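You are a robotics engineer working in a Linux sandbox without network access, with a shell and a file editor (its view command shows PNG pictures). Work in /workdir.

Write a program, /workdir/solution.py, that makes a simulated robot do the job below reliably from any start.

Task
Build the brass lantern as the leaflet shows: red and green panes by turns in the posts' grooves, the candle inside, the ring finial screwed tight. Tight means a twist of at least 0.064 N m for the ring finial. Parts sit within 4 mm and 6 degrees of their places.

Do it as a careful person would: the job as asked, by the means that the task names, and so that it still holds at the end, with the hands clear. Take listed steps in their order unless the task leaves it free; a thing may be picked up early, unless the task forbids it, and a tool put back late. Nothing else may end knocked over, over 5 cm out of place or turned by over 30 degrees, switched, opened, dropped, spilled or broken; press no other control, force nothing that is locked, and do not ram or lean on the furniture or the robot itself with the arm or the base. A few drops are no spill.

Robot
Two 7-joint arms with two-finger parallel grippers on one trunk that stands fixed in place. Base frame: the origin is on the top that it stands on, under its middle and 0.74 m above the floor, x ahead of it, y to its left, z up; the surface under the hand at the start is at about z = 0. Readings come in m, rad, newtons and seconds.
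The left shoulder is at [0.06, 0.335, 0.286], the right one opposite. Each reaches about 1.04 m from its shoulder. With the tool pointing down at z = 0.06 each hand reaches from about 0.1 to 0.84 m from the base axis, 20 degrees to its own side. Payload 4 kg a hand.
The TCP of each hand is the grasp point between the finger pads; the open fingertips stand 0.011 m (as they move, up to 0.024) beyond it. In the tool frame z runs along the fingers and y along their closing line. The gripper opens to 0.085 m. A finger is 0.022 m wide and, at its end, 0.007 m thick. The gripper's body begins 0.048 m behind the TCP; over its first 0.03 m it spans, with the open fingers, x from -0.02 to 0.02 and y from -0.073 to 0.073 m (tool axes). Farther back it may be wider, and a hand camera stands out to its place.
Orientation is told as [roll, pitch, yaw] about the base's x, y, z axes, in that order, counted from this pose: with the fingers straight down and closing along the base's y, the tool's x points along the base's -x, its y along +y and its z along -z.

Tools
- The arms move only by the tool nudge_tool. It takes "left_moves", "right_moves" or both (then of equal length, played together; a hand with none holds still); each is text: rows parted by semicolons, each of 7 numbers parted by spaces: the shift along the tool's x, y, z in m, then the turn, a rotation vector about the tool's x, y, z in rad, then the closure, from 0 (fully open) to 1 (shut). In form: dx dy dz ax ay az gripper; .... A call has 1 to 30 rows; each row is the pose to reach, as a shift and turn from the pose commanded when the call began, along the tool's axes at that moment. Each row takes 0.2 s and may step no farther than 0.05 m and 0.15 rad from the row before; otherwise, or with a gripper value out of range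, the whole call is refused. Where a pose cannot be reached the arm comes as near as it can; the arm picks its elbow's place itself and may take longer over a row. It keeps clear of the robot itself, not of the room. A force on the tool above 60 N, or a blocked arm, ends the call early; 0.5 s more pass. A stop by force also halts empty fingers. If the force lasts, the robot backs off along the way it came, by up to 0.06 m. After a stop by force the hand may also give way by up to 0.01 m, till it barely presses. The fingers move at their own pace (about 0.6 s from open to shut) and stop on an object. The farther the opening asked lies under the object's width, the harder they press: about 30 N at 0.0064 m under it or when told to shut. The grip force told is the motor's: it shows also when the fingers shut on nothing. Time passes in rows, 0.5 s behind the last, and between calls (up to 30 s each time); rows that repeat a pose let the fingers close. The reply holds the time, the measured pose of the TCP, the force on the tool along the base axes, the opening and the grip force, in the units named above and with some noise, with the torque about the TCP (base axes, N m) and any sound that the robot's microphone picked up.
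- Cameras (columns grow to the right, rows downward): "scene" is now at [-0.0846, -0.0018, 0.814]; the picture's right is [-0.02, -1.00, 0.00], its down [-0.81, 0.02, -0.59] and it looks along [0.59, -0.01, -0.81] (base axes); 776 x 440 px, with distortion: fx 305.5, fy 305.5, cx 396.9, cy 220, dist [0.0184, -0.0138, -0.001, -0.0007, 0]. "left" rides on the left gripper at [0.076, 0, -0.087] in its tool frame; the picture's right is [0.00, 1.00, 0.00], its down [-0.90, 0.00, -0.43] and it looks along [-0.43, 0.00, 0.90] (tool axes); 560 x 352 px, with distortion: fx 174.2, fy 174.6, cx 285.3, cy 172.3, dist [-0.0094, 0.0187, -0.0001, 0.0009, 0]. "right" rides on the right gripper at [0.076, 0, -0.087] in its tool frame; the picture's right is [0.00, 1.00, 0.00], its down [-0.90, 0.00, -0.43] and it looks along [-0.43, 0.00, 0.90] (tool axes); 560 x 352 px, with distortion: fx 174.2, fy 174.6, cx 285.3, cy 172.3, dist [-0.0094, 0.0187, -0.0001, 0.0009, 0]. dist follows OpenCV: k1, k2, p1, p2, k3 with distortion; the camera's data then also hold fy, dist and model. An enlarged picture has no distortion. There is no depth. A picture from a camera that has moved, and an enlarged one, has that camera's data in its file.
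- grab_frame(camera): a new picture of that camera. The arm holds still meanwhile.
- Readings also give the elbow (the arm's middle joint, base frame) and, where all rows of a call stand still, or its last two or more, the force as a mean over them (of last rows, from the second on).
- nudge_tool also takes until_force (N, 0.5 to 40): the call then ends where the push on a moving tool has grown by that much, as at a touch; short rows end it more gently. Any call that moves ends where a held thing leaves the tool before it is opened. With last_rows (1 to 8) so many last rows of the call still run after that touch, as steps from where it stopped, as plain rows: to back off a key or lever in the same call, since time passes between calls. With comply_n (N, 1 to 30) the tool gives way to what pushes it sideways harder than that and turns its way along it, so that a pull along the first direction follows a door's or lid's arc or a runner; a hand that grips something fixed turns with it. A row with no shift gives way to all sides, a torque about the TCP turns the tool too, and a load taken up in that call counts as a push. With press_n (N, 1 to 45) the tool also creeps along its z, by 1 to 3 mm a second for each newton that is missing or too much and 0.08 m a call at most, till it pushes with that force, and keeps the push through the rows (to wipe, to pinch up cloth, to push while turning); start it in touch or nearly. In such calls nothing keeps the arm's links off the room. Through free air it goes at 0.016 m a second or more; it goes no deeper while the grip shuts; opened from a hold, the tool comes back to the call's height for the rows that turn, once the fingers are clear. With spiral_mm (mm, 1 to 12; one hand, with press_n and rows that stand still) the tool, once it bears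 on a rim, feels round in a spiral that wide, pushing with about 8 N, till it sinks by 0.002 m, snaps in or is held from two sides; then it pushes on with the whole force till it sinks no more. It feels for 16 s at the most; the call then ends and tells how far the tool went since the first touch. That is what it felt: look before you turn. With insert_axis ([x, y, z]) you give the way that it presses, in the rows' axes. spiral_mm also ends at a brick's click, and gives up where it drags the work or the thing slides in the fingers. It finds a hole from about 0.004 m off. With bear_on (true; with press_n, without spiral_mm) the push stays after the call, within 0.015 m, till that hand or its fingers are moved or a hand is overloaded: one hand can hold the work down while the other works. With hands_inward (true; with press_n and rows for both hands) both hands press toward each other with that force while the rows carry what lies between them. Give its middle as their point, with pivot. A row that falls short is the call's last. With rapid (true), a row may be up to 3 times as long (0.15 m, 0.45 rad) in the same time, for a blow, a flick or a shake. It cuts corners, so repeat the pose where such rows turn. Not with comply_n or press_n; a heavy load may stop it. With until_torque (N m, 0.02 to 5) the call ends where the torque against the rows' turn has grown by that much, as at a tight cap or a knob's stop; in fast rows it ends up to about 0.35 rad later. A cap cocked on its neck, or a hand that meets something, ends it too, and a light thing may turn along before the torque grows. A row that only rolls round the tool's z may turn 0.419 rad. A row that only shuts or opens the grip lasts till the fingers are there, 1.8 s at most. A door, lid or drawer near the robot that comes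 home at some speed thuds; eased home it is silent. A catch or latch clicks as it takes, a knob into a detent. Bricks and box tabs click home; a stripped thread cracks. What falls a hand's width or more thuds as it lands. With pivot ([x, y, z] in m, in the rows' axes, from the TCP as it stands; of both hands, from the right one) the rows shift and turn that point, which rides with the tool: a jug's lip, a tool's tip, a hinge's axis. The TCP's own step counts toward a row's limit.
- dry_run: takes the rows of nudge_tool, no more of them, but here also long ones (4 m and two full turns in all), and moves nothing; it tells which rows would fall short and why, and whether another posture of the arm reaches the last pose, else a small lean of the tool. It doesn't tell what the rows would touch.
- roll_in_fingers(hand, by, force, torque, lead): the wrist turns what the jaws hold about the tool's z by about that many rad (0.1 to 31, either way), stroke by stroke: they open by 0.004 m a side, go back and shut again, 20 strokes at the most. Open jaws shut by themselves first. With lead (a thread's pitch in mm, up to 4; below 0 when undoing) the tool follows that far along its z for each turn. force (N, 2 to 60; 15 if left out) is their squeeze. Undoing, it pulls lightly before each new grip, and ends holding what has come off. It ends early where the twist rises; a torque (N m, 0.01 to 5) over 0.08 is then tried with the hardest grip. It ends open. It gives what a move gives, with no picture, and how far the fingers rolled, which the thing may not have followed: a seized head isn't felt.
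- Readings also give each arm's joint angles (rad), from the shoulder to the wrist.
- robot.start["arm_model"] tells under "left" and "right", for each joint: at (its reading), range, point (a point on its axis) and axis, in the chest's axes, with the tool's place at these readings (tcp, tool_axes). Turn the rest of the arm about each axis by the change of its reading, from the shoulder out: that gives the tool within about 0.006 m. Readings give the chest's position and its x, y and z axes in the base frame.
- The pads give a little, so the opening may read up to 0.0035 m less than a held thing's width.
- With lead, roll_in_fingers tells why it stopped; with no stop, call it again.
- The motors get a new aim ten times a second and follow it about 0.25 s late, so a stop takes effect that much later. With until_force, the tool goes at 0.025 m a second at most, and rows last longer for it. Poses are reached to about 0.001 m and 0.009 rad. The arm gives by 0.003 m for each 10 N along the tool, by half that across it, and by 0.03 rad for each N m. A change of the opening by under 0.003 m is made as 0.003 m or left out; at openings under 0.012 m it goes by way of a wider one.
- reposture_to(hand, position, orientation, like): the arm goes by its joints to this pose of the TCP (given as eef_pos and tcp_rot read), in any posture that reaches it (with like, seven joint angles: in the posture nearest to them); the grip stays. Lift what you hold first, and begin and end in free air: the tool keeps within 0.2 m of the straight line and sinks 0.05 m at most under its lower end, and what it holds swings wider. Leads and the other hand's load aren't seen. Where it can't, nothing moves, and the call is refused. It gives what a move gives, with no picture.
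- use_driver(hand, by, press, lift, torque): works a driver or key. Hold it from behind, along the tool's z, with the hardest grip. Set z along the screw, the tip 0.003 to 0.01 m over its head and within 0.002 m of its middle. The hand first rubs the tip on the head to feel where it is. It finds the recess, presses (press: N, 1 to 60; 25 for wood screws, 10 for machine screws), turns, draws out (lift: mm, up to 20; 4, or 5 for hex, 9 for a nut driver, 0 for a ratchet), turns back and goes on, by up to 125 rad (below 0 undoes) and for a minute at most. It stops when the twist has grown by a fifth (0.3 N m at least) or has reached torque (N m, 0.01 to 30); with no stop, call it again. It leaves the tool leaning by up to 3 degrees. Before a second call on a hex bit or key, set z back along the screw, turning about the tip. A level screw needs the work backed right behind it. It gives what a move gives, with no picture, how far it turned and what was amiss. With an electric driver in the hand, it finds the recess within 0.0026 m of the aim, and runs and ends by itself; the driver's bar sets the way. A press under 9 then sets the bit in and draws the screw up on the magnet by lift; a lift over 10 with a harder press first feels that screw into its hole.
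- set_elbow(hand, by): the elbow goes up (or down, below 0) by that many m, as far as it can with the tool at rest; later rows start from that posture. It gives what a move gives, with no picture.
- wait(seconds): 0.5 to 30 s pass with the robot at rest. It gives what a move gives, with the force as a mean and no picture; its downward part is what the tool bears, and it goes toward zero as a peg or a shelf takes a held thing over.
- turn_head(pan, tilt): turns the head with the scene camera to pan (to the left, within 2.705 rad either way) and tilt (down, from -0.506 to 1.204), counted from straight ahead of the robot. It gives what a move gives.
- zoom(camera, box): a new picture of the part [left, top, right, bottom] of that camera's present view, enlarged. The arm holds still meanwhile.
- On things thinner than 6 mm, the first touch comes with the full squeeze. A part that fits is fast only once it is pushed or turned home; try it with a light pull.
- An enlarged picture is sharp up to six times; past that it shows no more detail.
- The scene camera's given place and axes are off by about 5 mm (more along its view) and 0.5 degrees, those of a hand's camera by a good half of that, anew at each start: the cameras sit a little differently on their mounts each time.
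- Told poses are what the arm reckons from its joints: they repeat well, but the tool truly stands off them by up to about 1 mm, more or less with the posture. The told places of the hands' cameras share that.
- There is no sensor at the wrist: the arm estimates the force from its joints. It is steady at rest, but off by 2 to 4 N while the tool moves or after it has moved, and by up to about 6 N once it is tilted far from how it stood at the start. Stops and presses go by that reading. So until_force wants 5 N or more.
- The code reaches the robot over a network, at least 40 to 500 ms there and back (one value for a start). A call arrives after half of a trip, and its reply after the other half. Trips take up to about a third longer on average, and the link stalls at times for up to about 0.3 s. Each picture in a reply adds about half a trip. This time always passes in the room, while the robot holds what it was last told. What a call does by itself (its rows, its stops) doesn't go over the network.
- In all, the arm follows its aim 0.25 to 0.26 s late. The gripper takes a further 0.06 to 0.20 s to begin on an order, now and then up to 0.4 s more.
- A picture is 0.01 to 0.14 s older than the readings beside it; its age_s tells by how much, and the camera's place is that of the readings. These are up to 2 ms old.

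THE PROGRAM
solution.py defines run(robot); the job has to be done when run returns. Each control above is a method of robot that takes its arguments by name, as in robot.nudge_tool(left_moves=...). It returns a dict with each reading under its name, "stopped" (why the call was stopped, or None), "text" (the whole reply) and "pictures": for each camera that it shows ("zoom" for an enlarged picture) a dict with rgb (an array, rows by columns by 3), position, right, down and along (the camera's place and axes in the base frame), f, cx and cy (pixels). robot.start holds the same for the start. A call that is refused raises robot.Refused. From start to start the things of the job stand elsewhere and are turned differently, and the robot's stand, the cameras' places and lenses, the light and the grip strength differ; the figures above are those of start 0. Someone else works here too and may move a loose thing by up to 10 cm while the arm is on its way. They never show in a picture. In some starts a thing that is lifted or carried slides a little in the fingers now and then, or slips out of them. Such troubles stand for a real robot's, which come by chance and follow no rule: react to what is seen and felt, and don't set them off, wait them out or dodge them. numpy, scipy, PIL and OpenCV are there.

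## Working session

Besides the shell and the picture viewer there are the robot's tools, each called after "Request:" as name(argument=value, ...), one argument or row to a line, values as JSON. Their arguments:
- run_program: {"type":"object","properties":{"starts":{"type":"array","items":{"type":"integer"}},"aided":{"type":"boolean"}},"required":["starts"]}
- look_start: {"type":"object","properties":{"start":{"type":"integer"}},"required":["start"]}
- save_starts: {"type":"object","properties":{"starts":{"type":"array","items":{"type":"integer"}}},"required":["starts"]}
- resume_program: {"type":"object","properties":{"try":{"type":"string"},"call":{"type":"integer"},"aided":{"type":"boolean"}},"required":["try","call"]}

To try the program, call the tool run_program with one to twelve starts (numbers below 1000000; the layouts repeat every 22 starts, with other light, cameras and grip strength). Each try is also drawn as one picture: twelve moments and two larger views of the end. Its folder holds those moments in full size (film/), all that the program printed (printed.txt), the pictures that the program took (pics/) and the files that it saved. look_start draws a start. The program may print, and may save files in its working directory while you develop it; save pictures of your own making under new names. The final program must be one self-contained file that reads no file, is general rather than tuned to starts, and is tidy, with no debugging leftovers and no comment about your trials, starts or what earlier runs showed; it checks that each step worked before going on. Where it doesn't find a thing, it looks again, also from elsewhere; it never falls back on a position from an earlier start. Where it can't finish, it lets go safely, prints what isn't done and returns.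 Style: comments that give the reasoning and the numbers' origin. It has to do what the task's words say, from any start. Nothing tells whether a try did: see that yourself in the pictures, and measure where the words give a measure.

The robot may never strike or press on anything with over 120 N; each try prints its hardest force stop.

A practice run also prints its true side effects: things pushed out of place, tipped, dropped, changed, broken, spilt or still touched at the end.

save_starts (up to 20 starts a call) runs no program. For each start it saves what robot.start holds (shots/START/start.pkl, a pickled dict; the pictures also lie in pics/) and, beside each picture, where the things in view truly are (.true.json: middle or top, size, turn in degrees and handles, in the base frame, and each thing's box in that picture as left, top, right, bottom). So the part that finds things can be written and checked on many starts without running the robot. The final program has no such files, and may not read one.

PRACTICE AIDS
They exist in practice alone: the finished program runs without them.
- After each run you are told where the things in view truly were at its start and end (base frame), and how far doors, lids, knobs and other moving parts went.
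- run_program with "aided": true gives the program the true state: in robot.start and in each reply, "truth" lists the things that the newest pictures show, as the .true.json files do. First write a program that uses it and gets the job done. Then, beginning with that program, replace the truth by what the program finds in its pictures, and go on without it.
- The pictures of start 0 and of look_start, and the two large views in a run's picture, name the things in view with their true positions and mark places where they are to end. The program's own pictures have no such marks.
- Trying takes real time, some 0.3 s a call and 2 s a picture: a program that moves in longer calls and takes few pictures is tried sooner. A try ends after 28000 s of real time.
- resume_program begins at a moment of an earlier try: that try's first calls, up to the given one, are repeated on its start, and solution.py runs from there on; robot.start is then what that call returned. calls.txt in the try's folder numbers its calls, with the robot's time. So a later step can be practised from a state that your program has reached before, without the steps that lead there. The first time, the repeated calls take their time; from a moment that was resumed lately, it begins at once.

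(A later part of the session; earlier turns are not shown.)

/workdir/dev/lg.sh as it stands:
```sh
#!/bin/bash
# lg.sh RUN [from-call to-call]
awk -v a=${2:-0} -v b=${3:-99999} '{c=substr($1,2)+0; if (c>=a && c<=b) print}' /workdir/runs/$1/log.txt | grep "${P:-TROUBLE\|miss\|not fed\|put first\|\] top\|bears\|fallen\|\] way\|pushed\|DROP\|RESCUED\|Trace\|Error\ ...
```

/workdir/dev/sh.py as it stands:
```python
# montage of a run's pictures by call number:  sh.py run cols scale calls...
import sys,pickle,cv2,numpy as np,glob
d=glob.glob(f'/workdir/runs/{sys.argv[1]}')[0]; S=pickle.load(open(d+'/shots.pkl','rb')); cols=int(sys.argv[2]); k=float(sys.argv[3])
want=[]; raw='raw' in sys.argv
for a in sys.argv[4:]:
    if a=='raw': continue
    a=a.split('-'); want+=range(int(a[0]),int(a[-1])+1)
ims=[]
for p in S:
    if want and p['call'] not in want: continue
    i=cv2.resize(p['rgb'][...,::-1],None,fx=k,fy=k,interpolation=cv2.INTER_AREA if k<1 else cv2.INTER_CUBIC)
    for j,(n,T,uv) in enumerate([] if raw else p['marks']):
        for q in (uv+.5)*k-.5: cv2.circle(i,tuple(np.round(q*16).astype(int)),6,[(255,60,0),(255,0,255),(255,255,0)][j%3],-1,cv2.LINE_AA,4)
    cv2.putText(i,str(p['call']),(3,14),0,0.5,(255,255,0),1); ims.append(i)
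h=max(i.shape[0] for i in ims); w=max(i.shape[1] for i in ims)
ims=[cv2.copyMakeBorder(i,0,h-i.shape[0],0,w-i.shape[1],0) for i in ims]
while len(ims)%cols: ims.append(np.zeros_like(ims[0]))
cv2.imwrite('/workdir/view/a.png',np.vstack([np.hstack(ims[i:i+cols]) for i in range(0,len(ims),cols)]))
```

```bash
cd /workdir; for s in 2 8 16 4; do echo == $s; P='DROP\|RESCUED\|TROUBLE\|DONE\|pushed\|not fed\|end real\|fallen' W=140 dev/lg.sh 031_start$s; done
```

```text
== 2
[53 141] DROP post 0.078 [-0.     0.005] from [ 449.2 -164.4    8.1] y-1.0 t0.4
[56 145] TROUBLE the post slipped out of the fingers
[71 216] RESCUED post attempt 1
[84 255] DONE [0, 0, 1, 0, 0, 0, 0, 0, 0, 0, 0, 0, 0, 0, 0, 0, 0]
[97 286] DONE [0, 0, 1, 0, 1, 0, 0, 0, 0, 0, 0, 0, 0, 0, 0, 0, 0]
[109 313] DONE [0, 0, 1, 0, 1, 0, 1, 0, 0, 0, 0, 0, 0, 0, 0, 0, 0]
[115 327] fallen post 0.6 mid [ 409.3 -100.9    7.3] [-0.87  0.5  -0.  ] [-0.31 -0.54 -0.78]
[130 369] DROP post 0.068 [-0.003 -0.004] from [466.   79.5 205.3] y150.2 t0.4
[133 373] TROUBLE the post slipped out of the fingers
[149 425] RESCUED post attempt 1
[156 440] DONE [0, 0, 1, 0, 1, 0, 1, 1, 0, 0, 0, 0, 0, 0, 0, 0, 0]
[162 455] DROP red pane 0.06 [ 0.002 -0.   ] from [445.5 197.7   8.6] y101.1 t0.2
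[165 459] TROUBLE the red pane slipped out of the fingers
[182 522] RESCUED red pane attempt 1
[191 549] DONE [0, 0, 1, 0, 1, 0, 1, 1, 1, 0, 0, 0, 0, 0, 0, 0, 0]
[196 559] DROP green pane 0.074 [ 0.001 -0.   ] from [478.3 204.8   7.6] y101.7 t0.7
[199 564] TROUBLE the green pane slipped out of the fingers
[216 627] RESCUED green pane attempt 1
[225 652] not fed [ -0.7  -2.4 108.2]
[234 675] not fed [  2.1   1.9 109. ]
[243 698] not fed [  2.1   1.6 109.3]
[252 724] not fed [ -2.2  -0.8 108.8]
[261 746] not fed [  0.3   0.4 109.2]
[261 746] TROUBLE the green pane does not go into its seat
[285 842] RESCUED green pane attempt 2
[294 865] not fed [  1.7   1.  108.7]
[303 886] not fed [  0.2  -1.5 108.6]
[312 909] not fed [ -1.5  -1.1 108. ]
[321 938] not fed [ -0.1  -2.3 100.5]
[330 959] not fed [  1.7   1.7 109.1]
[330 959] TROUBLE the green pane does not go into its seat
[355 1058] fallen green pane 0.76 mid [582.7 229.9  53.2] [0.74 0.15 0.65] [-0.19  0.98 -0.  ]
[359 1068] RESCUED green pane attempt 3
[362 1080] not fed [-9.4 -7.1 91.4]
[365 1089] not fed [-9.1 -7.7 91.8]
[368 1098] not fed [-8.5 -7.2 92.4]
[371 1107] not fed [-9.5 -6.8 91.3]
[374 1115] not fed [-9.5 -7.6 91.4]
[374 1115] TROUBLE the green pane does not go into its seat
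[397 1196] fallen green pane 0.72 mid [387.6 235.1  13.8] [0.9  0.42 0.12] [-0.44  0.86  0.27]
[414 1248] RESCUED green pane attempt 4
[423 1276] not fed [ -1.   -2.  101.6]
[444 1340] DONE [0, 0, 1, 0, 1, 0, 1, 1, 1, 1, 0, 0, 0, 0, 0, 0, 0]
[450 1355] DROP red pane 0.081 [0.001 0.003] from [616.5 232.9   7.2] y101.0 t5.4
[453 1359] TROUBLE the red pane slipped out of the fingers
[471 1428] RESCUED red pane attempt 1
[480 1458] DONE [0, 0, 1, 0, 1, 0, 1, 1, 1, 1, 1, 0, 0, 0, 0, 0, 0]
[482 1465] end real 7105 cpu 1065
== 8
[53 116] DROP post 0.08 [ 0.002 -0.004] from [ 451.4 -105.6    8.6] y0.1 t0.1
[56 121] TROUBLE the post slipped out of the fingers
[71 180] fallen post 0.66 mid [444.3 -23.3   7.9] [-0.69  0.72 -0.  ] [-0. -0.  1.]
[86 216] RESCUED post attempt 1
[93 228] DONE [0, 0, 1, 0, 0, 0, 0, 0, 0, 0, 0, 0, 0, 0, 0, 0, 0]
[106 254] DONE [0, 0, 1, 0, 1, 0, 0, 0, 0, 0, 0, 0, 0, 0, 0, 0, 0]
[111 264] DROP post 0.067 [ 0.006 -0.002] from [ 453.  -156.4    7.7] y0.3 t0.2
[114 269] TROUBLE the post slipped out of the fingers
[128 327] RESCUED post attempt 1
[135 341] DONE [0, 0, 1, 0, 1, 0, 1, 0, 0, 0, 0, 0, 0, 0, 0, 0, 0]
[140 349] DROP post 0.065 [-0.001  0.004] from [ 508.2 -155.     8.1] y-0.2 t0.6
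[143 353] TROUBLE the post slipped out of the fingers
[156 405] RESCUED post attempt 1
[163 418] DONE [0, 0, 1, 0, 1, 0, 1, 1, 0, 0, 0, 0, 0, 0, 0, 0, 0]
[169 431] DROP red pane 0.094 [-0.     0.005] from [443.7 245.1   8.7] y89.3 t0.5
[172 434] TROUBLE the red pane slipped out of the fingers
[186 489] fallen red pane 0.79 mid [461.8 250.3  65.7] [ 0.39 -0.01  0.92] [0.01 1.   0.01]
[190 499] RESCUED red pane attempt 1
[193 511] not fed [12.3 -0.4 92.1]
[196 518] not fed [11.6 -0.2 92.1]
[199 526] not fed [11.  -1.5 91.2]
[202 533] not fed [11.5 -0.4 91.6]
[205 541] not fed [11.5 -0.7 91.6]
[205 541] TROUBLE the red pane does not go into its seat
[224 610] fallen red pane 0.78 mid [470.2 249.   57.5] [ 0.27 -0.    0.96] [0. 1. 0.]
[224 610] TROUBLE the red pane lies out of reach
[237 660] fallen red pane 0.78 mid [470.2 248.9  57. ] [ 0.27 -0.    0.96] [0. 1. 0.]
[237 660] TROUBLE the red pane lies out of reach
[249 708] RESCUED red pane attempt 4
[258 733] DONE [0, 0, 1, 0, 1, 0, 1, 1, 1, 0, 0, 0, 0, 0, 0, 0, 0]
[264 744] fallen red pane 0.76 mid [470.4 249.   57.1] [ 0.27 -0.    0.96] [0. 1. 0.]
[264 744] TROUBLE the red pane lies out of reach
[277 795] fallen red pane 0.73 mid [470.4 249.   57.1] [ 0.27 -0.    0.96] [0. 1. 0.]
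[277 795] TROUBLE the red pane lies out of reach
[290 845] fallen red pane 0.74 mid [470.2 248.9  56.9] [ 0.27 -0.    0.96] [0. 1. 0.]
[290 845] TROUBLE the red pane lies out of reach
[303 895] fallen red pane 0.78 mid [470.2 249.1  57.1] [ 0.27 -0.    0.96] [0.01 1.   0.  ]
[303 895] TROUBLE the red pane lies out of reach
[315 943] DROP red pane 0.069 [-0.004 -0.008] from [616.7 243.7   8.8] y-90.7 t1.0
[318 946] TROUBLE the red pane slipped out of the fingers
[332 1000] fallen red pane 0.73 mid [576.2 232.9  47.3] [-0.65  0.01  0.76] [-0.02 -1.   -0.  ]
[336 1010] RESCUED red pane attempt 5
[346 1036] not fed [  4.2  -2.5 107. ]
[359 1068] pushed home [ 1.5 -0.4 29.6]
[362 1071] DONE [0, 0, 1, 0, 1, 0, 1, 1, 1, 0, 1, 0, 0, 0, 0, 0, 0]
[364 1074] TROUBLE the green pane is not where it was seen
[376 1122] DROP green pane 0.062 [-0.001 -0.   ] from [513.4 245.1   8.7] y89.4 t0.6
[379 1126] TROUBLE the green pane slipped out of the fingers
[406 1205] fallen post 0.66 mid [ 392.6 -131.7   15.2] [-0.82  0.56 -0.09] [-0.54 -0.73  0.41]
[421 1242] RESCUED post attempt 2
[438 1270] TROUBLE the post is not in its seat
[465 1342] fallen post 0.64 mid [424.8  50.3   7.7] [-0.25 -0.97 -0.  ] [ 0.61 -0.15 -0.78]
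[481 1388] RESCUED post attempt 3
[483 1392] TROUBLE the base is not where it was
[506 1466] fallen post 0.67 mid [ 553.3 -196.4   15.5] [ 0.55 -0.84 -0.01] [ 0.52  0.35 -0.78]
[522 1506] RESCUED post attempt 4
[528 1512] TROUBLE the base is not where it was
[549 1599] RESCUED post attempt 5
[551 1606] TROUBLE the base is not where it was
[578 1682] fallen post 0.66 mid [ 487.4 -150.9   21.8] [-0.67 -0.73 -0.1 ] [ 0.33 -0.17 -0.93]
[595 1728] RESCUED post attempt 6
[597 1731] TROUBLE the base is not where it was
[622 1814] RESCUED post attempt 7
[624 1822] TROUBLE the base is not where it was
[661 1908] fallen post 0.62 mid [ 589.7 -102.9   15.7] [ 1.   -0.02 -0.01] [-0.02 -0.63 -0.77]
[676 1946] RESCUED post attempt 8
[677 1948] TROUBLE the left hand was stopped: stopped in row 7 (left hand): the force on the tool passed its limit at 60 N (the readings are
[679 1952] TROUBLE the left hand was stopped: stopped in row 13 (left hand): the force on the tool passed its limit at 60 N (the readings ar
[704 2037] end real 9057 cpu 1546
== 16
[52 107] DROP post 0.087 [-0.006  0.001] from [ 453.8 -310.3    8.4] y-0.2 t0.4
[55 110] TROUBLE the post slipped out of the fingers
[68 162] RESCUED post attempt 1
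[75 173] DONE [0, 0, 1, 0, 0, 0, 0, 0, 0, 0, 0, 0, 0, 0, 0, 0, 0]
[80 180] DROP post 0.088 [0.002 0.001] from [ 452.3 -203.8    9.4] y-0.3 t0.2
[83 183] TROUBLE the post slipped out of the fingers
[96 236] RESCUED post attempt 1
[103 247] DONE [0, 0, 1, 1, 0, 0, 0, 0, 0, 0, 0, 0, 0, 0, 0, 0, 0]
[109 261] DROP post 0.082 [-0.006 -0.001] from [ 507.5 -255.4    8.3] y0.2 t0.4
[112 264] TROUBLE the post slipped out of the fingers
[126 323] RESCUED post attempt 1
[133 336] DONE [0, 0, 1, 1, 0, 1, 0, 0, 0, 0, 0, 0, 0, 0, 0, 0, 0]
[139 347] fallen post 0.61 mid [ 390.3 -203.3   17. ] [-0.99 -0.01 -0.16] [-0.16 -0.    0.99]
[154 388] DROP post 0.081 [-0.002  0.003] from [470.6  78.5 218.9] y-68.3 t0.3
[157 391] TROUBLE the post slipped out of the fingers
[172 443] fallen post 0.63 mid [ 431.9 -274.7   18.4] [-0.97  0.26 -0.  ] [0.23 0.85 0.48]
[185 469] TROUBLE the fingers missed the post
[198 512] fallen post 0.66 mid [ 498.2 -366.5   18.9] [ 0.56 -0.83  0.  ] [0.72 0.49 0.49]
[210 545] TROUBLE the post slipped out of the fingers
[228 599] fallen post 0.71 mid [439.3 125.2  56.5] [-0.21  0.26  0.94] [ 0.76 -0.57  0.33]
[233 614] RESCUED post attempt 3
[240 627] DONE [0, 0, 1, 1, 0, 1, 0, 1, 0, 0, 0, 0, 0, 0, 0, 0, 0]
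[242 630] TROUBLE the red pane is not where it was seen
[254 678] DROP red pane 0.077 [ 0.003 -0.   ] from [433.9 165.3   7.4] y-94.8 t6.2
[257 681] TROUBLE the red pane slipped out of the fingers
[271 735] fallen red pane 0.81 mid [385.1 194.5  14.3] [ 0.91 -0.34  0.25] [ 0.36  0.93 -0.  ]
[284 770] TROUBLE the fingers missed the red pane
[304 841] fallen red pane 0.78 mid [389.2 193.4  14.7] [-0.89  0.39 -0.22] [-0.39 -0.92 -0.06]
[317 875] TROUBLE the fingers missed the red pane
[336 947] RESCUED red pane attempt 4
[345 970] DONE [0, 0, 1, 1, 0, 1, 0, 1, 1, 0, 0, 0, 0, 0, 0, 0, 0]
[350 978] DROP green pane 0.093 [ 0.003 -0.001] from [466.5 162.9   7. ] y84.6 t0.7
[353 982] TROUBLE the green pane slipped out of the fingers
[367 1036] fallen green pane 0.75 mid [416.7  97.4  14.5] [0.63 0.75 0.19] [-0.78  0.62  0.14]
[381 1073] TROUBLE the fingers missed the green pane
[401 1142] fallen green pane 0.74 mid [416.7  97.2  14.9] [0.65 0.73 0.19] [-0.76  0.64  0.15]
[415 1180] TROUBLE the fingers missed the green pane
[435 1253] fallen green pane 0.74 mid [416.6  97.9  14.9] [-0.67 -0.71 -0.19] [ 0.74 -0.66 -0.16]
[450 1300] TROUBLE the fingers missed the green pane
[468 1367] RESCUED green pane attempt 4
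[477 1390] DONE [0, 0, 1, 1, 0, 1, 0, 1, 1, 1, 0, 0, 0, 0, 0, 0, 0]
[483 1401] fallen red pane 0.77 mid [389.2 192.9  14.7] [ 0.89 -0.39  0.23] [0.38 0.92 0.06]
[496 1434] TROUBLE the fingers missed the red pane
[516 1510] fallen red pane 0.79 mid [391.5 191.9  15.2] [ 0.9  -0.37  0.24] [0.37 0.93 0.06]
[530 1544] not fed [  1.3  -1.4 109.3]
[539 1562] not fed [  2.9   0.8 108.9]
[548 1582] not fed [  1.4  -3.  109. ]
[557 1598] not fed [  1.3   1.9 108.9]
[566 1614] not fed [  2.4  -3.4 108.9]
[566 1614] TROUBLE the red pane does not go into its seat
[586 1685] fallen red pane 0.79 mid [391.  191.8  14.8] [ 0.9  -0.37  0.23] [0.37 0.93 0.06]
[591 1700] RESCUED red pane attempt 2
[602 1731] pushed home [ 0.8 -1.4 30. ]
[605 1733] DONE [0, 0, 1, 1, 0, 1, 0, 1, 1, 1, 1, 0, 0, 0, 0, 0, 0]
[607 1740] end real 9425 cpu 2000
== 4
[59 144] DONE [0, 0, 1, 0, 0, 0, 0, 0, 0, 0, 0, 0, 0, 0, 0, 0, 0]
[64 153] DROP post 0.082 [-0.002 -0.003] from [ 452.  -159.2    8.5] y-0.0 t0.2
[67 157] TROUBLE the post slipped out of the fingers
[81 216] fallen post 0.69 mid [ 448.7 -138.    72.1] [-0.03  0.37  0.93] [1.   0.01 0.02]
[85 228] RESCUED post attempt 1
[92 243] DONE [0, 0, 1, 0, 1, 0, 0, 0, 0, 0, 0, 0, 0, 0, 0, 0, 0]
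[97 254] DROP post 0.083 [ 0.006 -0.004] from [ 507.9 -211.     9. ] y0.1 t0.2
[100 258] TROUBLE the post slipped out of the fingers
[114 321] RESCUED post attempt 1
[121 336] DONE [0, 0, 1, 0, 1, 0, 1, 0, 0, 0, 0, 0, 0, 0, 0, 0, 0]
[126 346] DROP post 0.07 [-0.     0.001] from [ 507.  -105.5    8.6] y-0.3 t0.2
[129 350] TROUBLE the post slipped out of the fingers
[145 411] fallen post 0.55 mid [468.5 -43.3   8.5] [-0.9   0.43  0.  ] [-0.01 -0.01 -1.  ]
[161 459] RESCUED post attempt 1
[168 471] DONE [0, 0, 1, 0, 1, 0, 1, 1, 0, 0, 0, 0, 0, 0, 0, 0, 0]
[173 481] DROP red pane 0.092 [-0.001  0.003] from [443.6 241.2   8.5] y90.0 t0.4
[176 485] TROUBLE the red pane slipped out of the fingers
[189 542] RESCUED red pane attempt 1
[198 569] DONE [0, 0, 1, 0, 1, 0, 1, 1, 1, 0, 0, 0, 0, 0, 0, 0, 0]
[203 579] DROP green pane 0.083 [-0.001  0.004] from [477.3 239.8   9.1] y89.9 t5.6
[206 584] TROUBLE the green pane slipped out of the fingers
[216 636] TROUBLE the green pane is not where it was seen
[229 693] fallen green pane 0.47 mid [502.6 214.9  65. ] [ 0.34 -0.26  0.9 ] [0.13 0.96 0.23]
[229 693] TROUBLE the green pane is not where it fell
[242 748] fallen green pane 0.46 mid [502.8 217.2  65.1] [ 0.36 -0.27  0.89] [0.19 0.96 0.21]
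[242 748] TROUBLE the green pane is not where it fell
[254 801] RESCUED green pane attempt 4
[263 827] DONE [0, 0, 1, 0, 1, 0, 1, 1, 1, 1, 0, 0, 0, 0, 0, 0, 0]
[268 839] DROP red pane 0.082 [-0.002  0.   ] from [616.5 240.4   9.3] y-90.0 t5.5
[271 843] TROUBLE the red pane slipped out of the fingers
[281 894] TROUBLE the red pane is not where it was seen
[294 950] fallen red pane 0.78 mid [471.3 321.1  17.1] [-0.34 -0.93  0.15] [ 0.94 -0.35 -0.01]
[299 967] RESCUED red pane attempt 2
[309 998] not fed [  3.7  -2.9 108.6]
[318 1019] not fed [  3.   -1.8 108.1]
[327 1039] not fed [  3.4  -2.5 108.2]
[336 1059] not fed [  0.4   2.3 108.4]
[349 1094] pushed home [ 0.9 -1.  23.7]
[352 1097] DONE [0, 0, 1, 0, 1, 0, 1, 1, 1, 1, 1, 0, 0, 0, 0, 0, 0]
[354 1105] end real 5049 cpu 1136
```

```bash
cd /workdir; P='.' W=175 dev/lg.sh 031_start8 186 197 | grep -v "   T" | head -40; python3 dev/sh.py 031_start8 3 0.75 180-206
```

```text
[186 489] truth [('grooved', [0.392, -0.133, 0.015], -127.0, 95), ('grooved', [0.552, -0.197, 0.016], 33.0, 90)] [('green p', [0.485, 0.246, 0.058], 89.0, 6), ('red pan', [0.4
[186 489] fallen red pane 0.79 mid [461.8 250.3  65.7] [ 0.39 -0.01  0.92] [0.01 1.   0.01]
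[186 489] way 1.69 0.05 [457.6 250.3  86.9] y-0.7 t172.7 held [-23.5   0.   64.9] y-90.0 t150.0 end [575.5 143.7 167.9] y-93.4 t150.0 False
[188 494]    . nudge l [0.4545 0.2515 0.1163] F [0.7, 0.4, 0.9] M [-0.08, 0.03, 0.0] w 0.0583 q7 -0.173  
[189 497]    . nudge l [0.459  0.25   0.0873] F [0.9, -1.5, 1.4] M [0.12, 0.03, 0.18] w 0.0583 q7 -0.154  
[190 499]    . nudge l [0.4592 0.2502 0.0876] F [1.1, -1.6, 1.7] M [0.13, 0.07, 0.15] w 0.05 q7 -0.154  
[190 499] gripped 0.05 [458.2 249.5  87.6] y-0.5 t172.7
[190 499] RESCUED red pane attempt 1
[191 504]    . nudge l [0.5752 0.1433 0.2133] F [1.2, -0.4, 1.3] M [0.23, 0.04, 0.06] w 0.05 q7 1.592  
[192 504] held 0.83 [0.3 0.5 0.4] [ 0.  -0.1  0.2]
[192 504] held 0.93 [-3.3 -0.1 -5.8] [-0.  -8.9  0.1]
[192 504] see post 0.81 top [ 0.1 -1.4 -0.3] [ 0.4 -0.3  0.5]
[192 504] see post 0.6 top [-0.1 -1.3 -0.2] [0.2 0.1 2.1]
[193 511]    . nudge l [0.5867 0.1222 0.1832] F [1.1, 0.0, 3.0] M [0.21, -0.07, -0.05] w 0.05 q7 1.714  
[193 511] not fed [12.3 -0.4 92.1]
[194 512]    . nudge l [0.5755 0.1385 0.2103] F [0.6, -0.5, 1.6] M [0.19, -0.13, -0.09] w 0.05 q7 1.702  
[195 512] held 0.92 [-0. -0.  0.] [ 0.  -0.  -0.1]
[195 512] held 0.93 [ 1.4  0.6 -1.8] [ 0.2 -0.   0.1]
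[195 512] see post 0.44 top [0.2 0.3 0.1] [-0.3 -0.1 -0.5]
[195 512] see post 0.38 top [0.  0.5 0.1] [0.5 0.4 3.8]
[196 518]    . nudge l [0.5861 0.1227 0.1832] F [-1.1, 0.4, 2.6] M [0.19, -0.24, 0.23] w 0.05 q7 1.712  
[196 518] not fed [11.6 -0.2 92.1]
[197 519]    . nudge l [0.576  0.1387 0.2109] F [1.1, -0.5, -0.1] M [0.17, -0.12, -0.13] w 0.05 q7 1.703  
```

View /workdir/view/a.png

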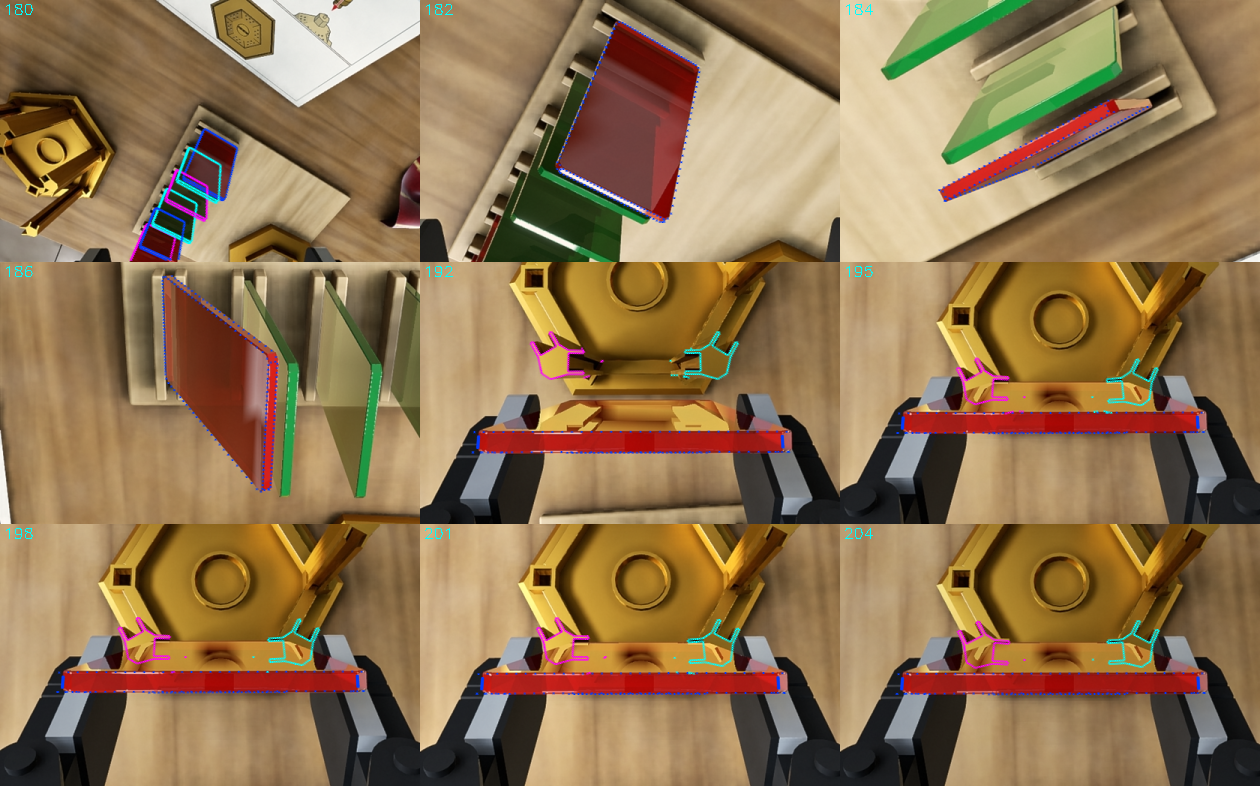

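```bash
cd /workdir; P='held\|touched\|miss\|not fed\|\] way\|put \|pushed\|see ' W=150 dev/lg.sh 031_start4 294 352; echo; P='held\|touched\|miss\|not fed\|\] way\|put \|pushed\|see ' W=150 dev/lg.sh 031_start8 332 362; echo;  P='held\|touched\|miss\|not fed\|\] way\|put \|pushed\|see ' W=150 dev/lg.sh 031_start2 355 363;  P='held\|touched\|miss\|not fed\|\] way\|put \|pushed\|see ' W=150 dev/lg.sh 031_start16 586 605
```

```text
[294 950] way 1.2 0.05 [459.6 289.3  33.4] y69.2 t143.8 held [53.   0.  68.5] y90.0 t135.0 end [426.4  35.5 185.9] y-160.7 t135.0 False
[302 978] held 0.8 [ 0.3 -0.1  0.4] [-0.1  0.1 -0.1]
[302 978] held 0.82 [-1.1 -0.3  1.7] [-0.8  1.7 -0.5]
[302 978] see post 0.67 top [3.9 1.8 0.5] [ 0.8 -0.4 -0.1]
[302 978] see post 0.61 top [3.1 0.8 0.6] [-1.   0.3 -2.1]
[303 984] touched 0.5 0.81 [53.3  0.  68.6]
[305 989] miss 0 [ -3.9  -2.1 106.1] 6.5
[307 994] miss 0.0008 [  1.3  -0.3 108.3] 11.9
[309 998] miss -0.0008 [ -3.9  -2.6 108.6] 11.6
[309 998] not fed [  3.7  -2.9 108.6]
[311 1000] held 0.86 [-0.1  0.   0. ] [-0.   0.1 -0.1]
[311 1000] held 0.88 [-1.5 -0.2  1.3] [-0.6  1.7 -0.4]
[311 1000] see post 0.7 top [0.2 0.  0.2] [-0.1  0.1  0.9]
[311 1000] see post 0.61 top [-0.1 -0.2  0.1] [ 0.   0.2 -0.7]
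[312 1006] touched 0.4 0.86 [53.3 -0.1 68.5]
[314 1010] miss 0 [  0.9  -0.8 108.3] 11.7
[316 1015] miss 0.0008 [ -4.7  -1.4 107.9] 10.0
[318 1019] miss -0.0008 [ -2.6  -2.3 108.1] 11.3
[318 1019] not fed [  3.   -1.8 108.1]
[320 1021] held 0.86 [-0.   0.1  0.1] [-0.   0.1  0. ]
[320 1021] held 0.88 [-0.7  0.   0.6] [-0.2  0.8 -0.1]
[320 1021] see post 0.69 top [-0.1 -0.1  0.1] [-0.1  0.1 -0.3]
[320 1021] see post 0.59 top [-0.3 -0.   0.2] [ 0.1  0.1 -0.5]
[321 1027] touched 0.1 0.87 [53.4  0.  68.5]
[323 1030] miss 0 [  1.5  -0.7 108.4] 11.8
[325 1034] miss 0.0008 [  1.3  -0.1 108.3] 11.8
[327 1039] miss -0.0008 [ -3.4  -2.4 108.2] 10.9
[327 1039] not fed [  3.4  -2.5 108.2]
[329 1040] held 0.86 [-0.1 -0.1 -0. ] [-0.   0.1  0. ]
[329 1040] held 0.87 [-1.  -0.2  0.8] [-0.3  1.2 -0.1]
[329 1040] see post 0.68 top [-0.1  0.   0.1] [-0.   0.1  0.1]
[329 1040] see post 0.62 top [-0.3 -0.1  0.1] [ 0.   0.1 -0. ]
[330 1046] touched 0.4 0.86 [53.4 -0.  68.3]
[332 1051] miss 0 [ -4.3  -2.5 107.4] 9.1
[334 1055] miss 0.0008 [ -3.5   0.3 108.6] 12.0
[336 1059] miss -0.0008 [  2.   -1.2 108.4] 11.9
[336 1059] not fed [  0.4   2.3 108.4]
[338 1061] held 0.86 [-0.1 -0.   0.1] [-0.  0.  0.]
[338 1061] held 0.86 [-0.6 -0.1  0.5] [-0.3  0.6 -0.2]
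[338 1061] see post 0.7 top [-0.4 -0.1  0.1] [-0.   0.  -0.3]
[338 1061] see post 0.62 top [-0.1 -0.2  0. ] [0.  0.  0.2]
[339 1067] touched 0.3 0.86 [53.3  0.  68.4]
[341 1071] miss 0 [  2.1  -0.5 108.4] 11.9
[349 1094] pushed home [ 0.9 -1.  23.7]
[352 1097] see red pane 0.81 top [-4.5  3.3 -0.2] [ 0.1  1.4 -0.6]

[332 1000] way 1.11 0.05 [577.7 232.8  67.7] y-0.9 t175.8 held [35.3  0.  55.8] y90.0 t135.0 end [494.9  24.7 164.4] y-153.4 t135.0 False
[339 1017] held 0.43 [-0.6 -0.1  0.4] [-0.  -0.  -0.2]
[339 1017] held 0.83 [-0.5 -0.1  4.6] [-1.1 -2.3 -0.7]
[339 1017] see post 0.55 top [4.5 1.9 1.5] [ 0.5 -0.6 -1.9]
[339 1017] see post 0.57 top [2.2 0.4 0.8] [-0.9  0.4 -0.6]
[340 1023] touched -0.2 0.82 [32.9 -0.4 62.1]
[342 1028] miss 0 [ -4.8  -1.3 105.8] 5.0
[344 1032] miss 0.0008 [ -4.2  -0.8 107.9] 9.6
[346 1036] miss -0.0008 [ -4.2  -2.6 107. ] 8.1
[346 1036] not fed [  4.2  -2.5 107. ]
[348 1037] held 0.81 [-0.1  0.1 -0. ] [-0. -0. -0.]
[348 1037] held 0.82 [ 0.  0. -0.] [-0.3 -0.2 -0.2]
[348 1037] see post 0.56 top [-0.  -0.3  0.1] [-0.3  0.6  1.4]
[348 1037] see post 0.57 top [ 0.4 -0.1  0. ] [-0.2  0.4 -1.2]
[349 1043] touched -0.1 0.82 [32.7 -0.2 62.2]
[351 1048] miss 0 [ -4.5  -1.3 105.8] 4.9
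[359 1068] pushed home [ 1.5 -0.4 29.6]
[362 1071] see red pane 0.71 top [-1.5 -0.5  5.5] [ 0.8 -0.  -2.1]

[355 1058] way 1.16 0.05 [597.6 232.9  85.3] y11.2 t175.6 held [-48.    0.   68.5] y-90.0 t135.0 end [512.2  95.  182.3] y-47.7 t134.9 False
[361 1073] held 0.83 [-0.   0.3 -0.2] [ 0.  -0.1 -0.3]
[361 1073] held 0.92 [ 6.  -0.3  1.6] [-0.1 13.2 -0.5]
[361 1073] see post 0.17 top [ 7.9 -6.3  0.1] [ 2.  -2.8 -0.7]
[361 1073] see post 0.13 top [ 0.3 -6.2  0. ] [-1.7 -0.9  3. ]
[362 1080] not fed [-9.4 -7.1 91.4]
[586 1685] way 3.12 0.05 [416.7 180.3  36.4] y160.4 t148.4 held [48.   0.  68.5] y90.0 t135.0 end [372.7 -36.  182.4] y-177.1 t135.0 False
[593 1705] held 0.84 [-0.4  0.5 -0.6] [ 0.   0.2 -0.3]
[593 1705] held 0.87 [-1.3  0.5 -0.1] [-0.3  1.3 -0.8]
[593 1705] see post 0.71 top [ 1.4 -0.1  0.1] [ 0.8 -0.3  0.6]
[593 1705] see post 0.63 top [ 2.3 -0.2  0.4] [-0.5 -0.3 -2.2]
[594 1710] touched -0.0 0.85 [49.1 -0.3 68. ]
[602 1731] pushed home [ 0.8 -1.4 30. ]
[605 1733] see red pane 0.65 top [2.3 0.2 0.8] [ 1.3 -0.1 -2.3]
```

```bash
cd /workdir; python3 dev/sh.py 031_start4 3 0.75 290-352
```

```text
(no output)
```

View /workdir/view/a.png

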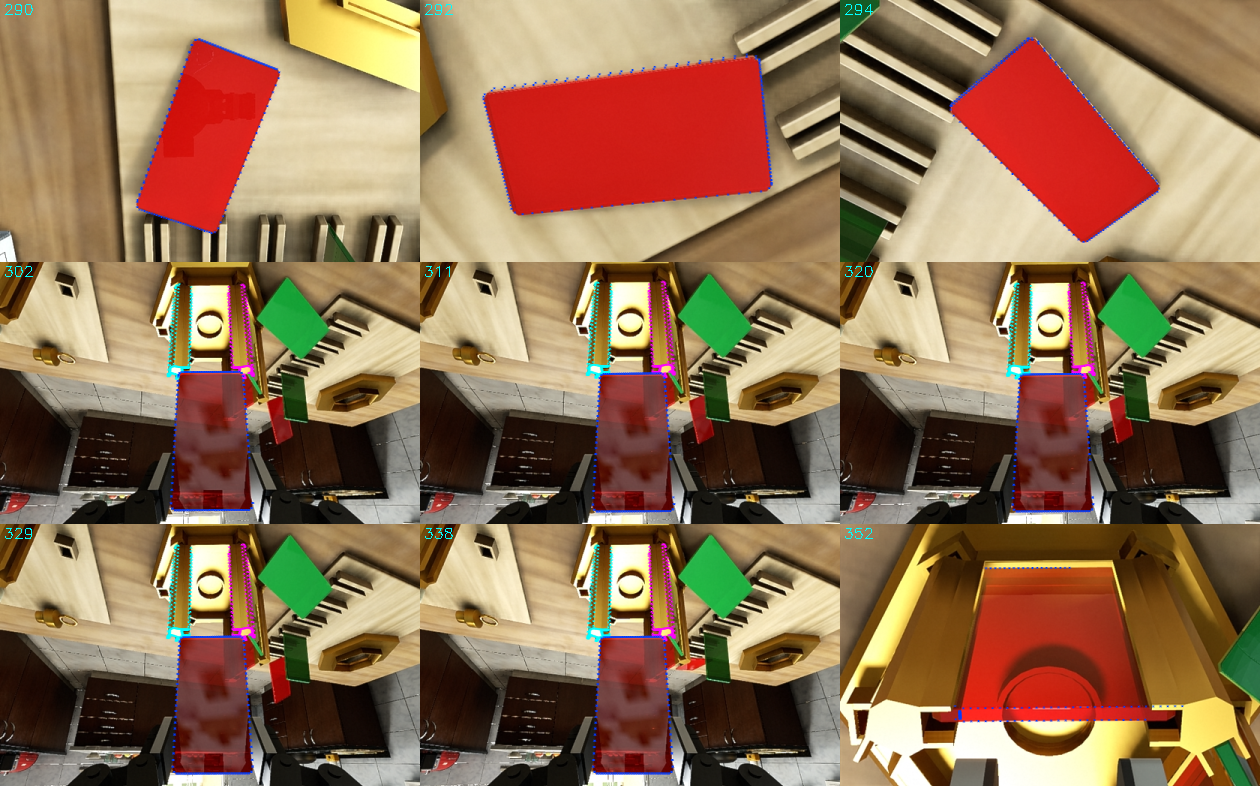

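```bash
cd /workdir; P='.' W=165 dev/lg.sh 031_start8 349 394 | grep -v "   T\|truth\|sorted" | head -70; python3 dev/sh.py 031_start8 3 0.75 348-392
```

```text
[349 1043]    . nudge l [0.5054 0.0429 0.198 ] F [0.7, -0.8, 1.0] M [0.04, -0.06, 0.08] w 0.05 q7 0.988 stopped in row 22 (left hand): the force on the tool changed 
[349 1043] touched -0.1 0.82 [32.7 -0.2 62.2]
[350 1044]    . nudge l [0.5148 0.0214 0.2069] F [0.4, -0.4, 0.6] M [-0.09, 0.04, 0.01] w 0.05 q7 1.262  
[351 1048]    . nudge l [0.5155 0.0239 0.1993] F [0.0, -0.4, 0.2] M [0.02, -0.17, 0.08] w 0.05 q7 1.112 stopped in row 14 (left hand): the force on the tool changed 
[351 1048] miss 0 [ -4.5  -1.3 105.8] 4.9
[352 1049]    . nudge l [0.5153 0.0214 0.2075] F [0.9, 0.0, -0.5] M [0.01, -0.04, 0.04] w 0.05 q7 1.276  
[353 1054]    . nudge l [0.5104 0.0331 0.1846] F [1.4, 0.7, 0.6] M [-0.21, 0.0, 0.18] w 0.05 q7 0.976  
[354 1057]    . nudge l [0.51   0.0318 0.1469] F [1.7, -2.2, 1.9] M [-0.09, 0.1, 0.15] w 0.05 q7 0.878 stopped in row 13 (left hand): the force on the tool changed b
[355 1058]    . nudge l [0.5107 0.0328 0.1505] F [0.2, -2.1, -1.3] M [0.01, 0.0, 0.07] w 0.05 q7 0.895  
[356 1059]    . nudge l [0.5106 0.0327 0.1505] F [1.3, -1.8, -0.6] M [0.2, -0.12, 0.21] w 0.0587 q7 0.894  
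[357 1061]    . nudge l [0.527  0.0402 0.2254] F [0.8, 0.3, 0.5] M [-0.2, 0.02, -0.11] w 0.0587 q7 1.866  
[358 1062]    . nudge l [0.5269 0.0401 0.2251] F [0.8, 0.3, 0.6] M [-0.2, 0.02, -0.12] w 0.0 q7 1.866  
[359 1068]    . nudge l [0.5282 0.0397 0.1555] F [0.6, 0.8, 1.8] M [-0.14, 0.09, 0.05] w 0.0 q7 1.82 stopped in row 27 (left hand): the force on the tool changed by 
[359 1068] pushed home [ 1.5 -0.4 29.6]
[360 1070]    . nudge l [0.5283 0.0393 0.1563] F [0.5, 0.1, 2.6] M [-0.14, 0.04, 0.01] w 0.0202 q7 1.82  
[361 1071]    . nudge l [0.5261 0.0397 0.1805] F [0.2, -0.7, 0.4] M [0.07, -0.08, -0.15] w 0.0202 q7 1.834  
[362 1071] see red pane 0.71 top [-1.5 -0.5  5.5] [ 0.8 -0.  -2.1]
[362 1071] DONE [0, 0, 1, 0, 1, 0, 1, 1, 1, 0, 1, 0, 0, 0, 0, 0, 0]
[362 1071] STATE green pane
[363 1074]    . nudge l [0.4878 0.2469 0.1568] F [1.8, 0.0, 1.1] M [-0.1, 0.22, 0.04] w 0.0202 q7 1.187  
[364 1074] leaning 0.62 0.76 [0.1  0.   0.99] [0.   0.01 1.  ]
[364 1074] believe green pane 0.79 tint 0.28 [483.3 241.1  13.6] y89.8 t0.8 [0.   0.01 1.  ]
[364 1074] TROUBLE the green pane is not where it was seen
[365 1075]    . nudge l [0.488  0.2465 0.1972] F [0.4, -0.9, -0.2] M [-0.01, -0.05, -0.09] w 0.0202 q7 1.213  
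[366 1078]    . nudge l [0.4645 0.2358 0.2795] F [1.5, -0.4, 0.9] M [0.12, 0.27, -0.01] w 0.0853 q7 2.183  
[368 1082]    . nudge l [0.5003 0.2352 0.2803] F [1.5, 0.8, 0.0] M [-0.25, 0.06, -0.04] w 0.0853 q7 0.257  
[370 1086]    . nudge l [0.4826 0.2647 0.2796] F [0.6, -0.5, 1.3] M [-0.01, -0.06, -0.06] w 0.0853 q7 -1.648  
[371 1086] STATE green pane
[372 1118]    . nudge l [0.5132 0.2455 0.153 ] F [-0.1, -1.2, 1.2] M [0.19, -0.08, 0.12] w 0.0202 q7 -1.616  
[373 1118] leaning 0.81 0.79 [-0. -0.  1.] [-0.    0.02  1.  ]
[373 1118] believe green pane 0.85 tint 0.78 [512.6 244.8   8.3] y89.4 t0.2 [-0. -0.  1.]
[374 1119]    . nudge l [0.5134 0.2454 0.1434] F [0.8, -1.3, 1.2] M [0.19, 0.1, 0.18] w 0.0202 q7 -1.62  
[375 1121]    . nudge l [0.5138 0.2451 0.1135] F [0.0, -1.2, 1.1] M [0.12, -0.13, 0.11] w 0.0202 q7 -1.616  
[376 1122]    . nudge l [0.5137 0.2451 0.1137] F [-0.2, -1.2, 1.2] M [0.1, -0.09, 0.11] w 0.0032 q7 -1.616  
[376 1122] gripped 0.0032 [512.7 244.4 113.7] y89.4 t179.4
[376 1122] DROP green pane 0.062 [-0.001 -0.   ] from [513.4 245.1   8.7] y89.4 t0.6
[377 1124]    . nudge l [0.513  0.2448 0.1762] F [0.5, 0.6, -0.7] M [-0.08, -0.02, 0.03] w 0.0032 q7 -1.613  
[378 1124]    . nudge l [0.5127 0.2447 0.2261] F [1.1, -0.9, -0.1] M [0.07, 0.07, 0.1] w 0.0148 q7 -1.625  
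[379 1126]    . nudge l [0.5133 0.2447 0.2261] F [1.7, -1.2, 0.0] M [0.13, 0.14, 0.08] w 0.0 q7 -1.625  
[379 1126] TROUBLE the green pane slipped out of the fingers
[380 1129]    . nudge l [0.5122 0.0628 0.2288] F [1.1, 1.3, 0.4] M [-0.19, 0.13, -0.02] w 0.0853 q7 -0.604  
[381 1129] see base 0.62 top [0.1 0.2 0. ] [-0.  -0.   0.1]
[381 1129] see post 0.64 top [ 0.1  0.  -0.2] [ 0.  -0.   0.2]
[381 1129] see post 0.67 top [ 0.1  0.  -0.1] [-0.4 -0.  -0.6]
[381 1129] see post 0.33 top [-4.6  4.4  0.3] [2.4 0.6 4.1]
[381 1129] see post 0.28 top [ 1.1 -4.7  0.2] [-1.6  0.7 -1.4]
[381 1129] see red pane 0.72 top [0.1 0.  0.1] [ 0.1 -0.1  0. ]
[381 1129] see red pane 0.58 top [-1.2 -0.1  0.4] [-0.4 -0.1 -2.1]
[382 1131]    . nudge l [0.5137 0.0688 0.184 ] F [0.9, -1.2, 1.4] M [0.11, 0.1, 0.03] w 0.0853 q7 -0.6  
[383 1131] see post 0.36 top [-5.1  4.4  0.2] [3.4 0.8 5. ]
[384 1134]    . nudge l [0.5133 0.0682 0.1841] F [0.4, -0.8, 0.4] M [-0.03, 0.01, -0.09] w 0.0853 q7 -1.468  
[385 1134] see post 0.29 top [-6.   3.8 -0.3] [ 1.8  2.2 -5.4]
[386 1138]    . nudge l [0.5141 0.0693 0.1834] F [0.2, 0.3, 1.2] M [-0.09, -0.11, -0.03] w 0.0853 q7 0.272  
[387 1138] see post 0.38 top [-6.8  0.3 -0.4] [0.4 1.5 4.4]
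[388 1140]    . nudge l [0.5405 0.0115 0.1846] F [1.0, 0.1, 1.6] M [-0.12, 0.14, -0.02] w 0.0853 q7 0.23  
[389 1140] see post 0.3 top [ 0.5 -4.8 -0.3] [-1.8 -0.6 -3.7]
[390 1142]    . nudge l [0.5389 0.0119 0.184 ] F [0.8, 0.4, -0.4] M [-0.15, -0.03, -0.13] w 0.0853 q7 -0.646  
[391 1142] see post 0.22 top [ 5.1 -2.5 -0.2] [-1.6 -0.6  2.5]
[392 1146]    . nudge l [0.5406 0.0112 0.1827] F [0.1, -0.1, 1.5] M [-0.02, -0.02, 0.09] w 0.0853 q7 1.119  
[393 1146] see post 0.23 top [ 4.  -5.1 -0.1] [-2.4  0.8 -0.5]
[394 1150]    . nudge l [0.4966 0.2365 0.2791] F [-0.5, -1.1, 0.2] M [0.1, -0.35, -0.05] w 0.0853 q7 2.049  
```

View /workdir/view/a.png

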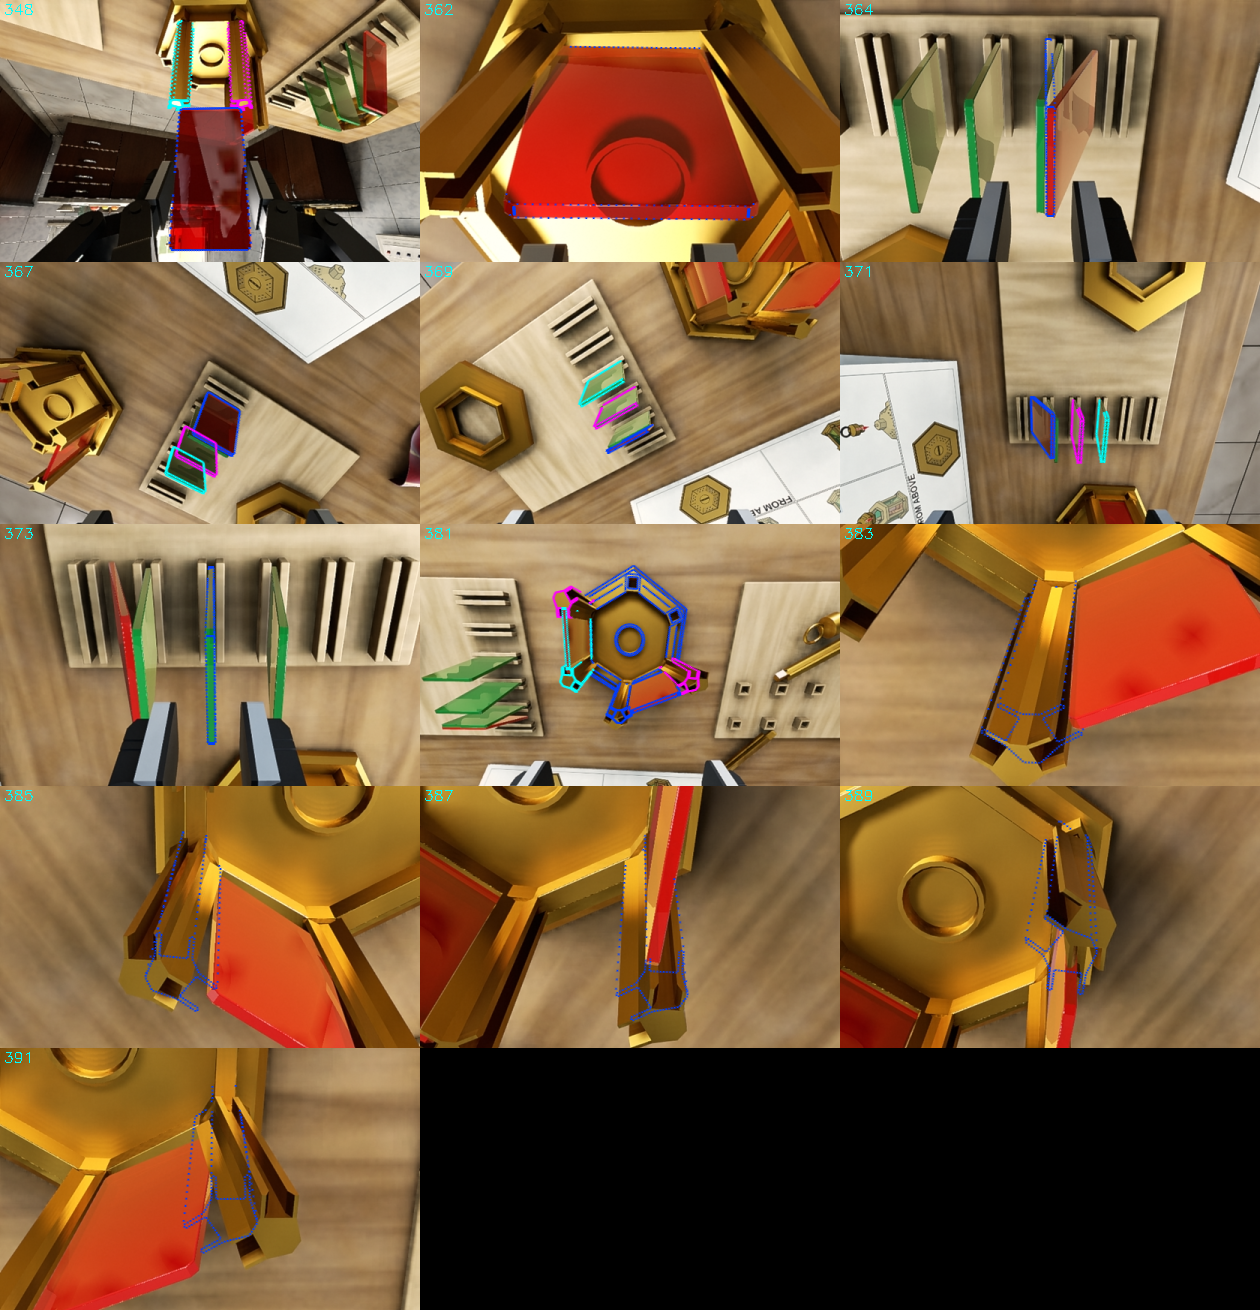

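```bash
cd /workdir; P='.' W=165 dev/lg.sh 031_start16 271 290 | grep -v "   T\|truth\|sorted" | head -40; python3 dev/sh.py 031_start16 3 0.75 271 279 281 367 376 378 410 412 179 180 181 182 204 205 206 207 208
```

```text
[271 735] fallen red pane 0.81 mid [385.1 194.5  14.3] [ 0.91 -0.34  0.25] [ 0.36  0.93 -0.  ]
[271 735] way 2.77 0.05 [406.9 186.3  36.3] y-20.7 t165.5 held [22.   0.  15.5] y-90.0 t90.0 end [475.7 -65.6 255. ] y131.8 t90.0 True
[273 741]    . nudge l [0.3996 0.1912 0.0648] F [-0.8, -2.0, 1.8] M [0.28, -0.04, -0.01] w 0.0579 q7 -0.517  
[274 743]    . nudge l [0.4072 0.1875 0.0363] F [-0.4, -1.1, 1.9] M [0.15, 0.21, -0.03] w 0.0579 q7 -0.522  
[275 745]    . nudge l [0.4071 0.1875 0.0364] F [-0.4, -1.1, 2.3] M [0.17, 0.29, -0.02] w 0.0499 q7 -0.522  
[275 745] gripped 0.0499 [406.7 186.2  36.4] y-21.0 t165.5
[276 752]    . nudge l [ 0.4784 -0.063   0.2567] F [-0.3, 0.4, 1.2] M [0.54, -0.2, -0.16] w 0.0499 q7 -0.745  
[277 756]    . nudge r [ 0.4721 -0.0806  0.386 ] F [1.1, 3.4, 4.1] M [-0.4, 0.1, -0.19] w 0.02 q7 0.82  
[278 756] believe red pane 0.67 tint 0.71 [473.2 -78.3 232.9] y158.6 t0.7 [-0.01  0.01  1.  ]
[279 760]    . nudge r [ 0.4721 -0.0776  0.3778] F [-1.0, 1.8, 1.0] M [-0.24, -0.08, -0.14] w 0.02 q7 -0.99  
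[280 760] believe red pane 0.68 tint 0.86 [473.3 -78.  234.3] y158.5 t0.9 [-0.    0.02  1.  ]
[281 761]    . nudge r [ 0.4726 -0.0774  0.3689] F [0.3, 1.6, 0.7] M [-0.28, 0.12, -0.17] w 0.02 q7 -1.007  
[282 763]    . nudge r [ 0.4725 -0.0778  0.339 ] F [0.7, 2.1, 1.9] M [-0.23, 0.15, -0.3] w 0.02 q7 -1.012  
[283 769]    . nudge r [ 0.4723 -0.0783  0.3392] F [-0.3, 0.0, 0.8] M [-0.61, 0.36, -0.13] w 0.0067 q7 -1.018  
[283 769] gripped 0.0067 [472.5 -77.3 339.2] y-21.7 t178.5
[284 770]    . nudge r [ 0.4724 -0.0773  0.3391] F [0.2, 2.0, 2.4] M [-0.17, 0.18, -0.3] w 0.02 q7 -1.007  
[284 770] TROUBLE the fingers missed the red pane
[285 772]    . nudge r [ 0.4486 -0.452   0.3306] F [-1.6, 2.1, 1.1] M [-0.14, -0.02, 0.12] w 0.0848 q7 0.302  
[286 773]    . nudge l [ 0.4785 -0.0631  0.2554] F [0.6, -0.5, 1.7] M [0.61, -0.11, -0.03] w 0.0499 q7 -0.744  
[287 779]    . nudge l [0.4066 0.1872 0.0724] F [0.0, -1.3, 2.2] M [0.21, -0.01, -0.08] w 0.0499 q7 -0.372  
[288 781]    . nudge l [0.4076 0.1871 0.0674] F [0.4, -3.1, 0.2] M [0.39, 0.23, -0.14] w 0.0499 q7 -0.382 stopped in row 6 (left hand): the force on the tool changed
[289 786]    . nudge l [0.4108 0.1852 0.0495] F [-2.4, -2.6, 0.3] M [0.28, -0.23, -0.17] w 0.0499 q7 -0.38 stopped in row 3 (left hand): it sank and bears again, or 
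[290 788]    . nudge l [0.4118 0.1844 0.0446] F [-1.5, -2.4, 0.2] M [0.27, -0.21, -0.2] w 0.0504 q7 -0.384 stopped in row 5 (left hand): the force on the tool change
[290 788] set down [433.9 175.1  31.7] y68.4 t96.9
```

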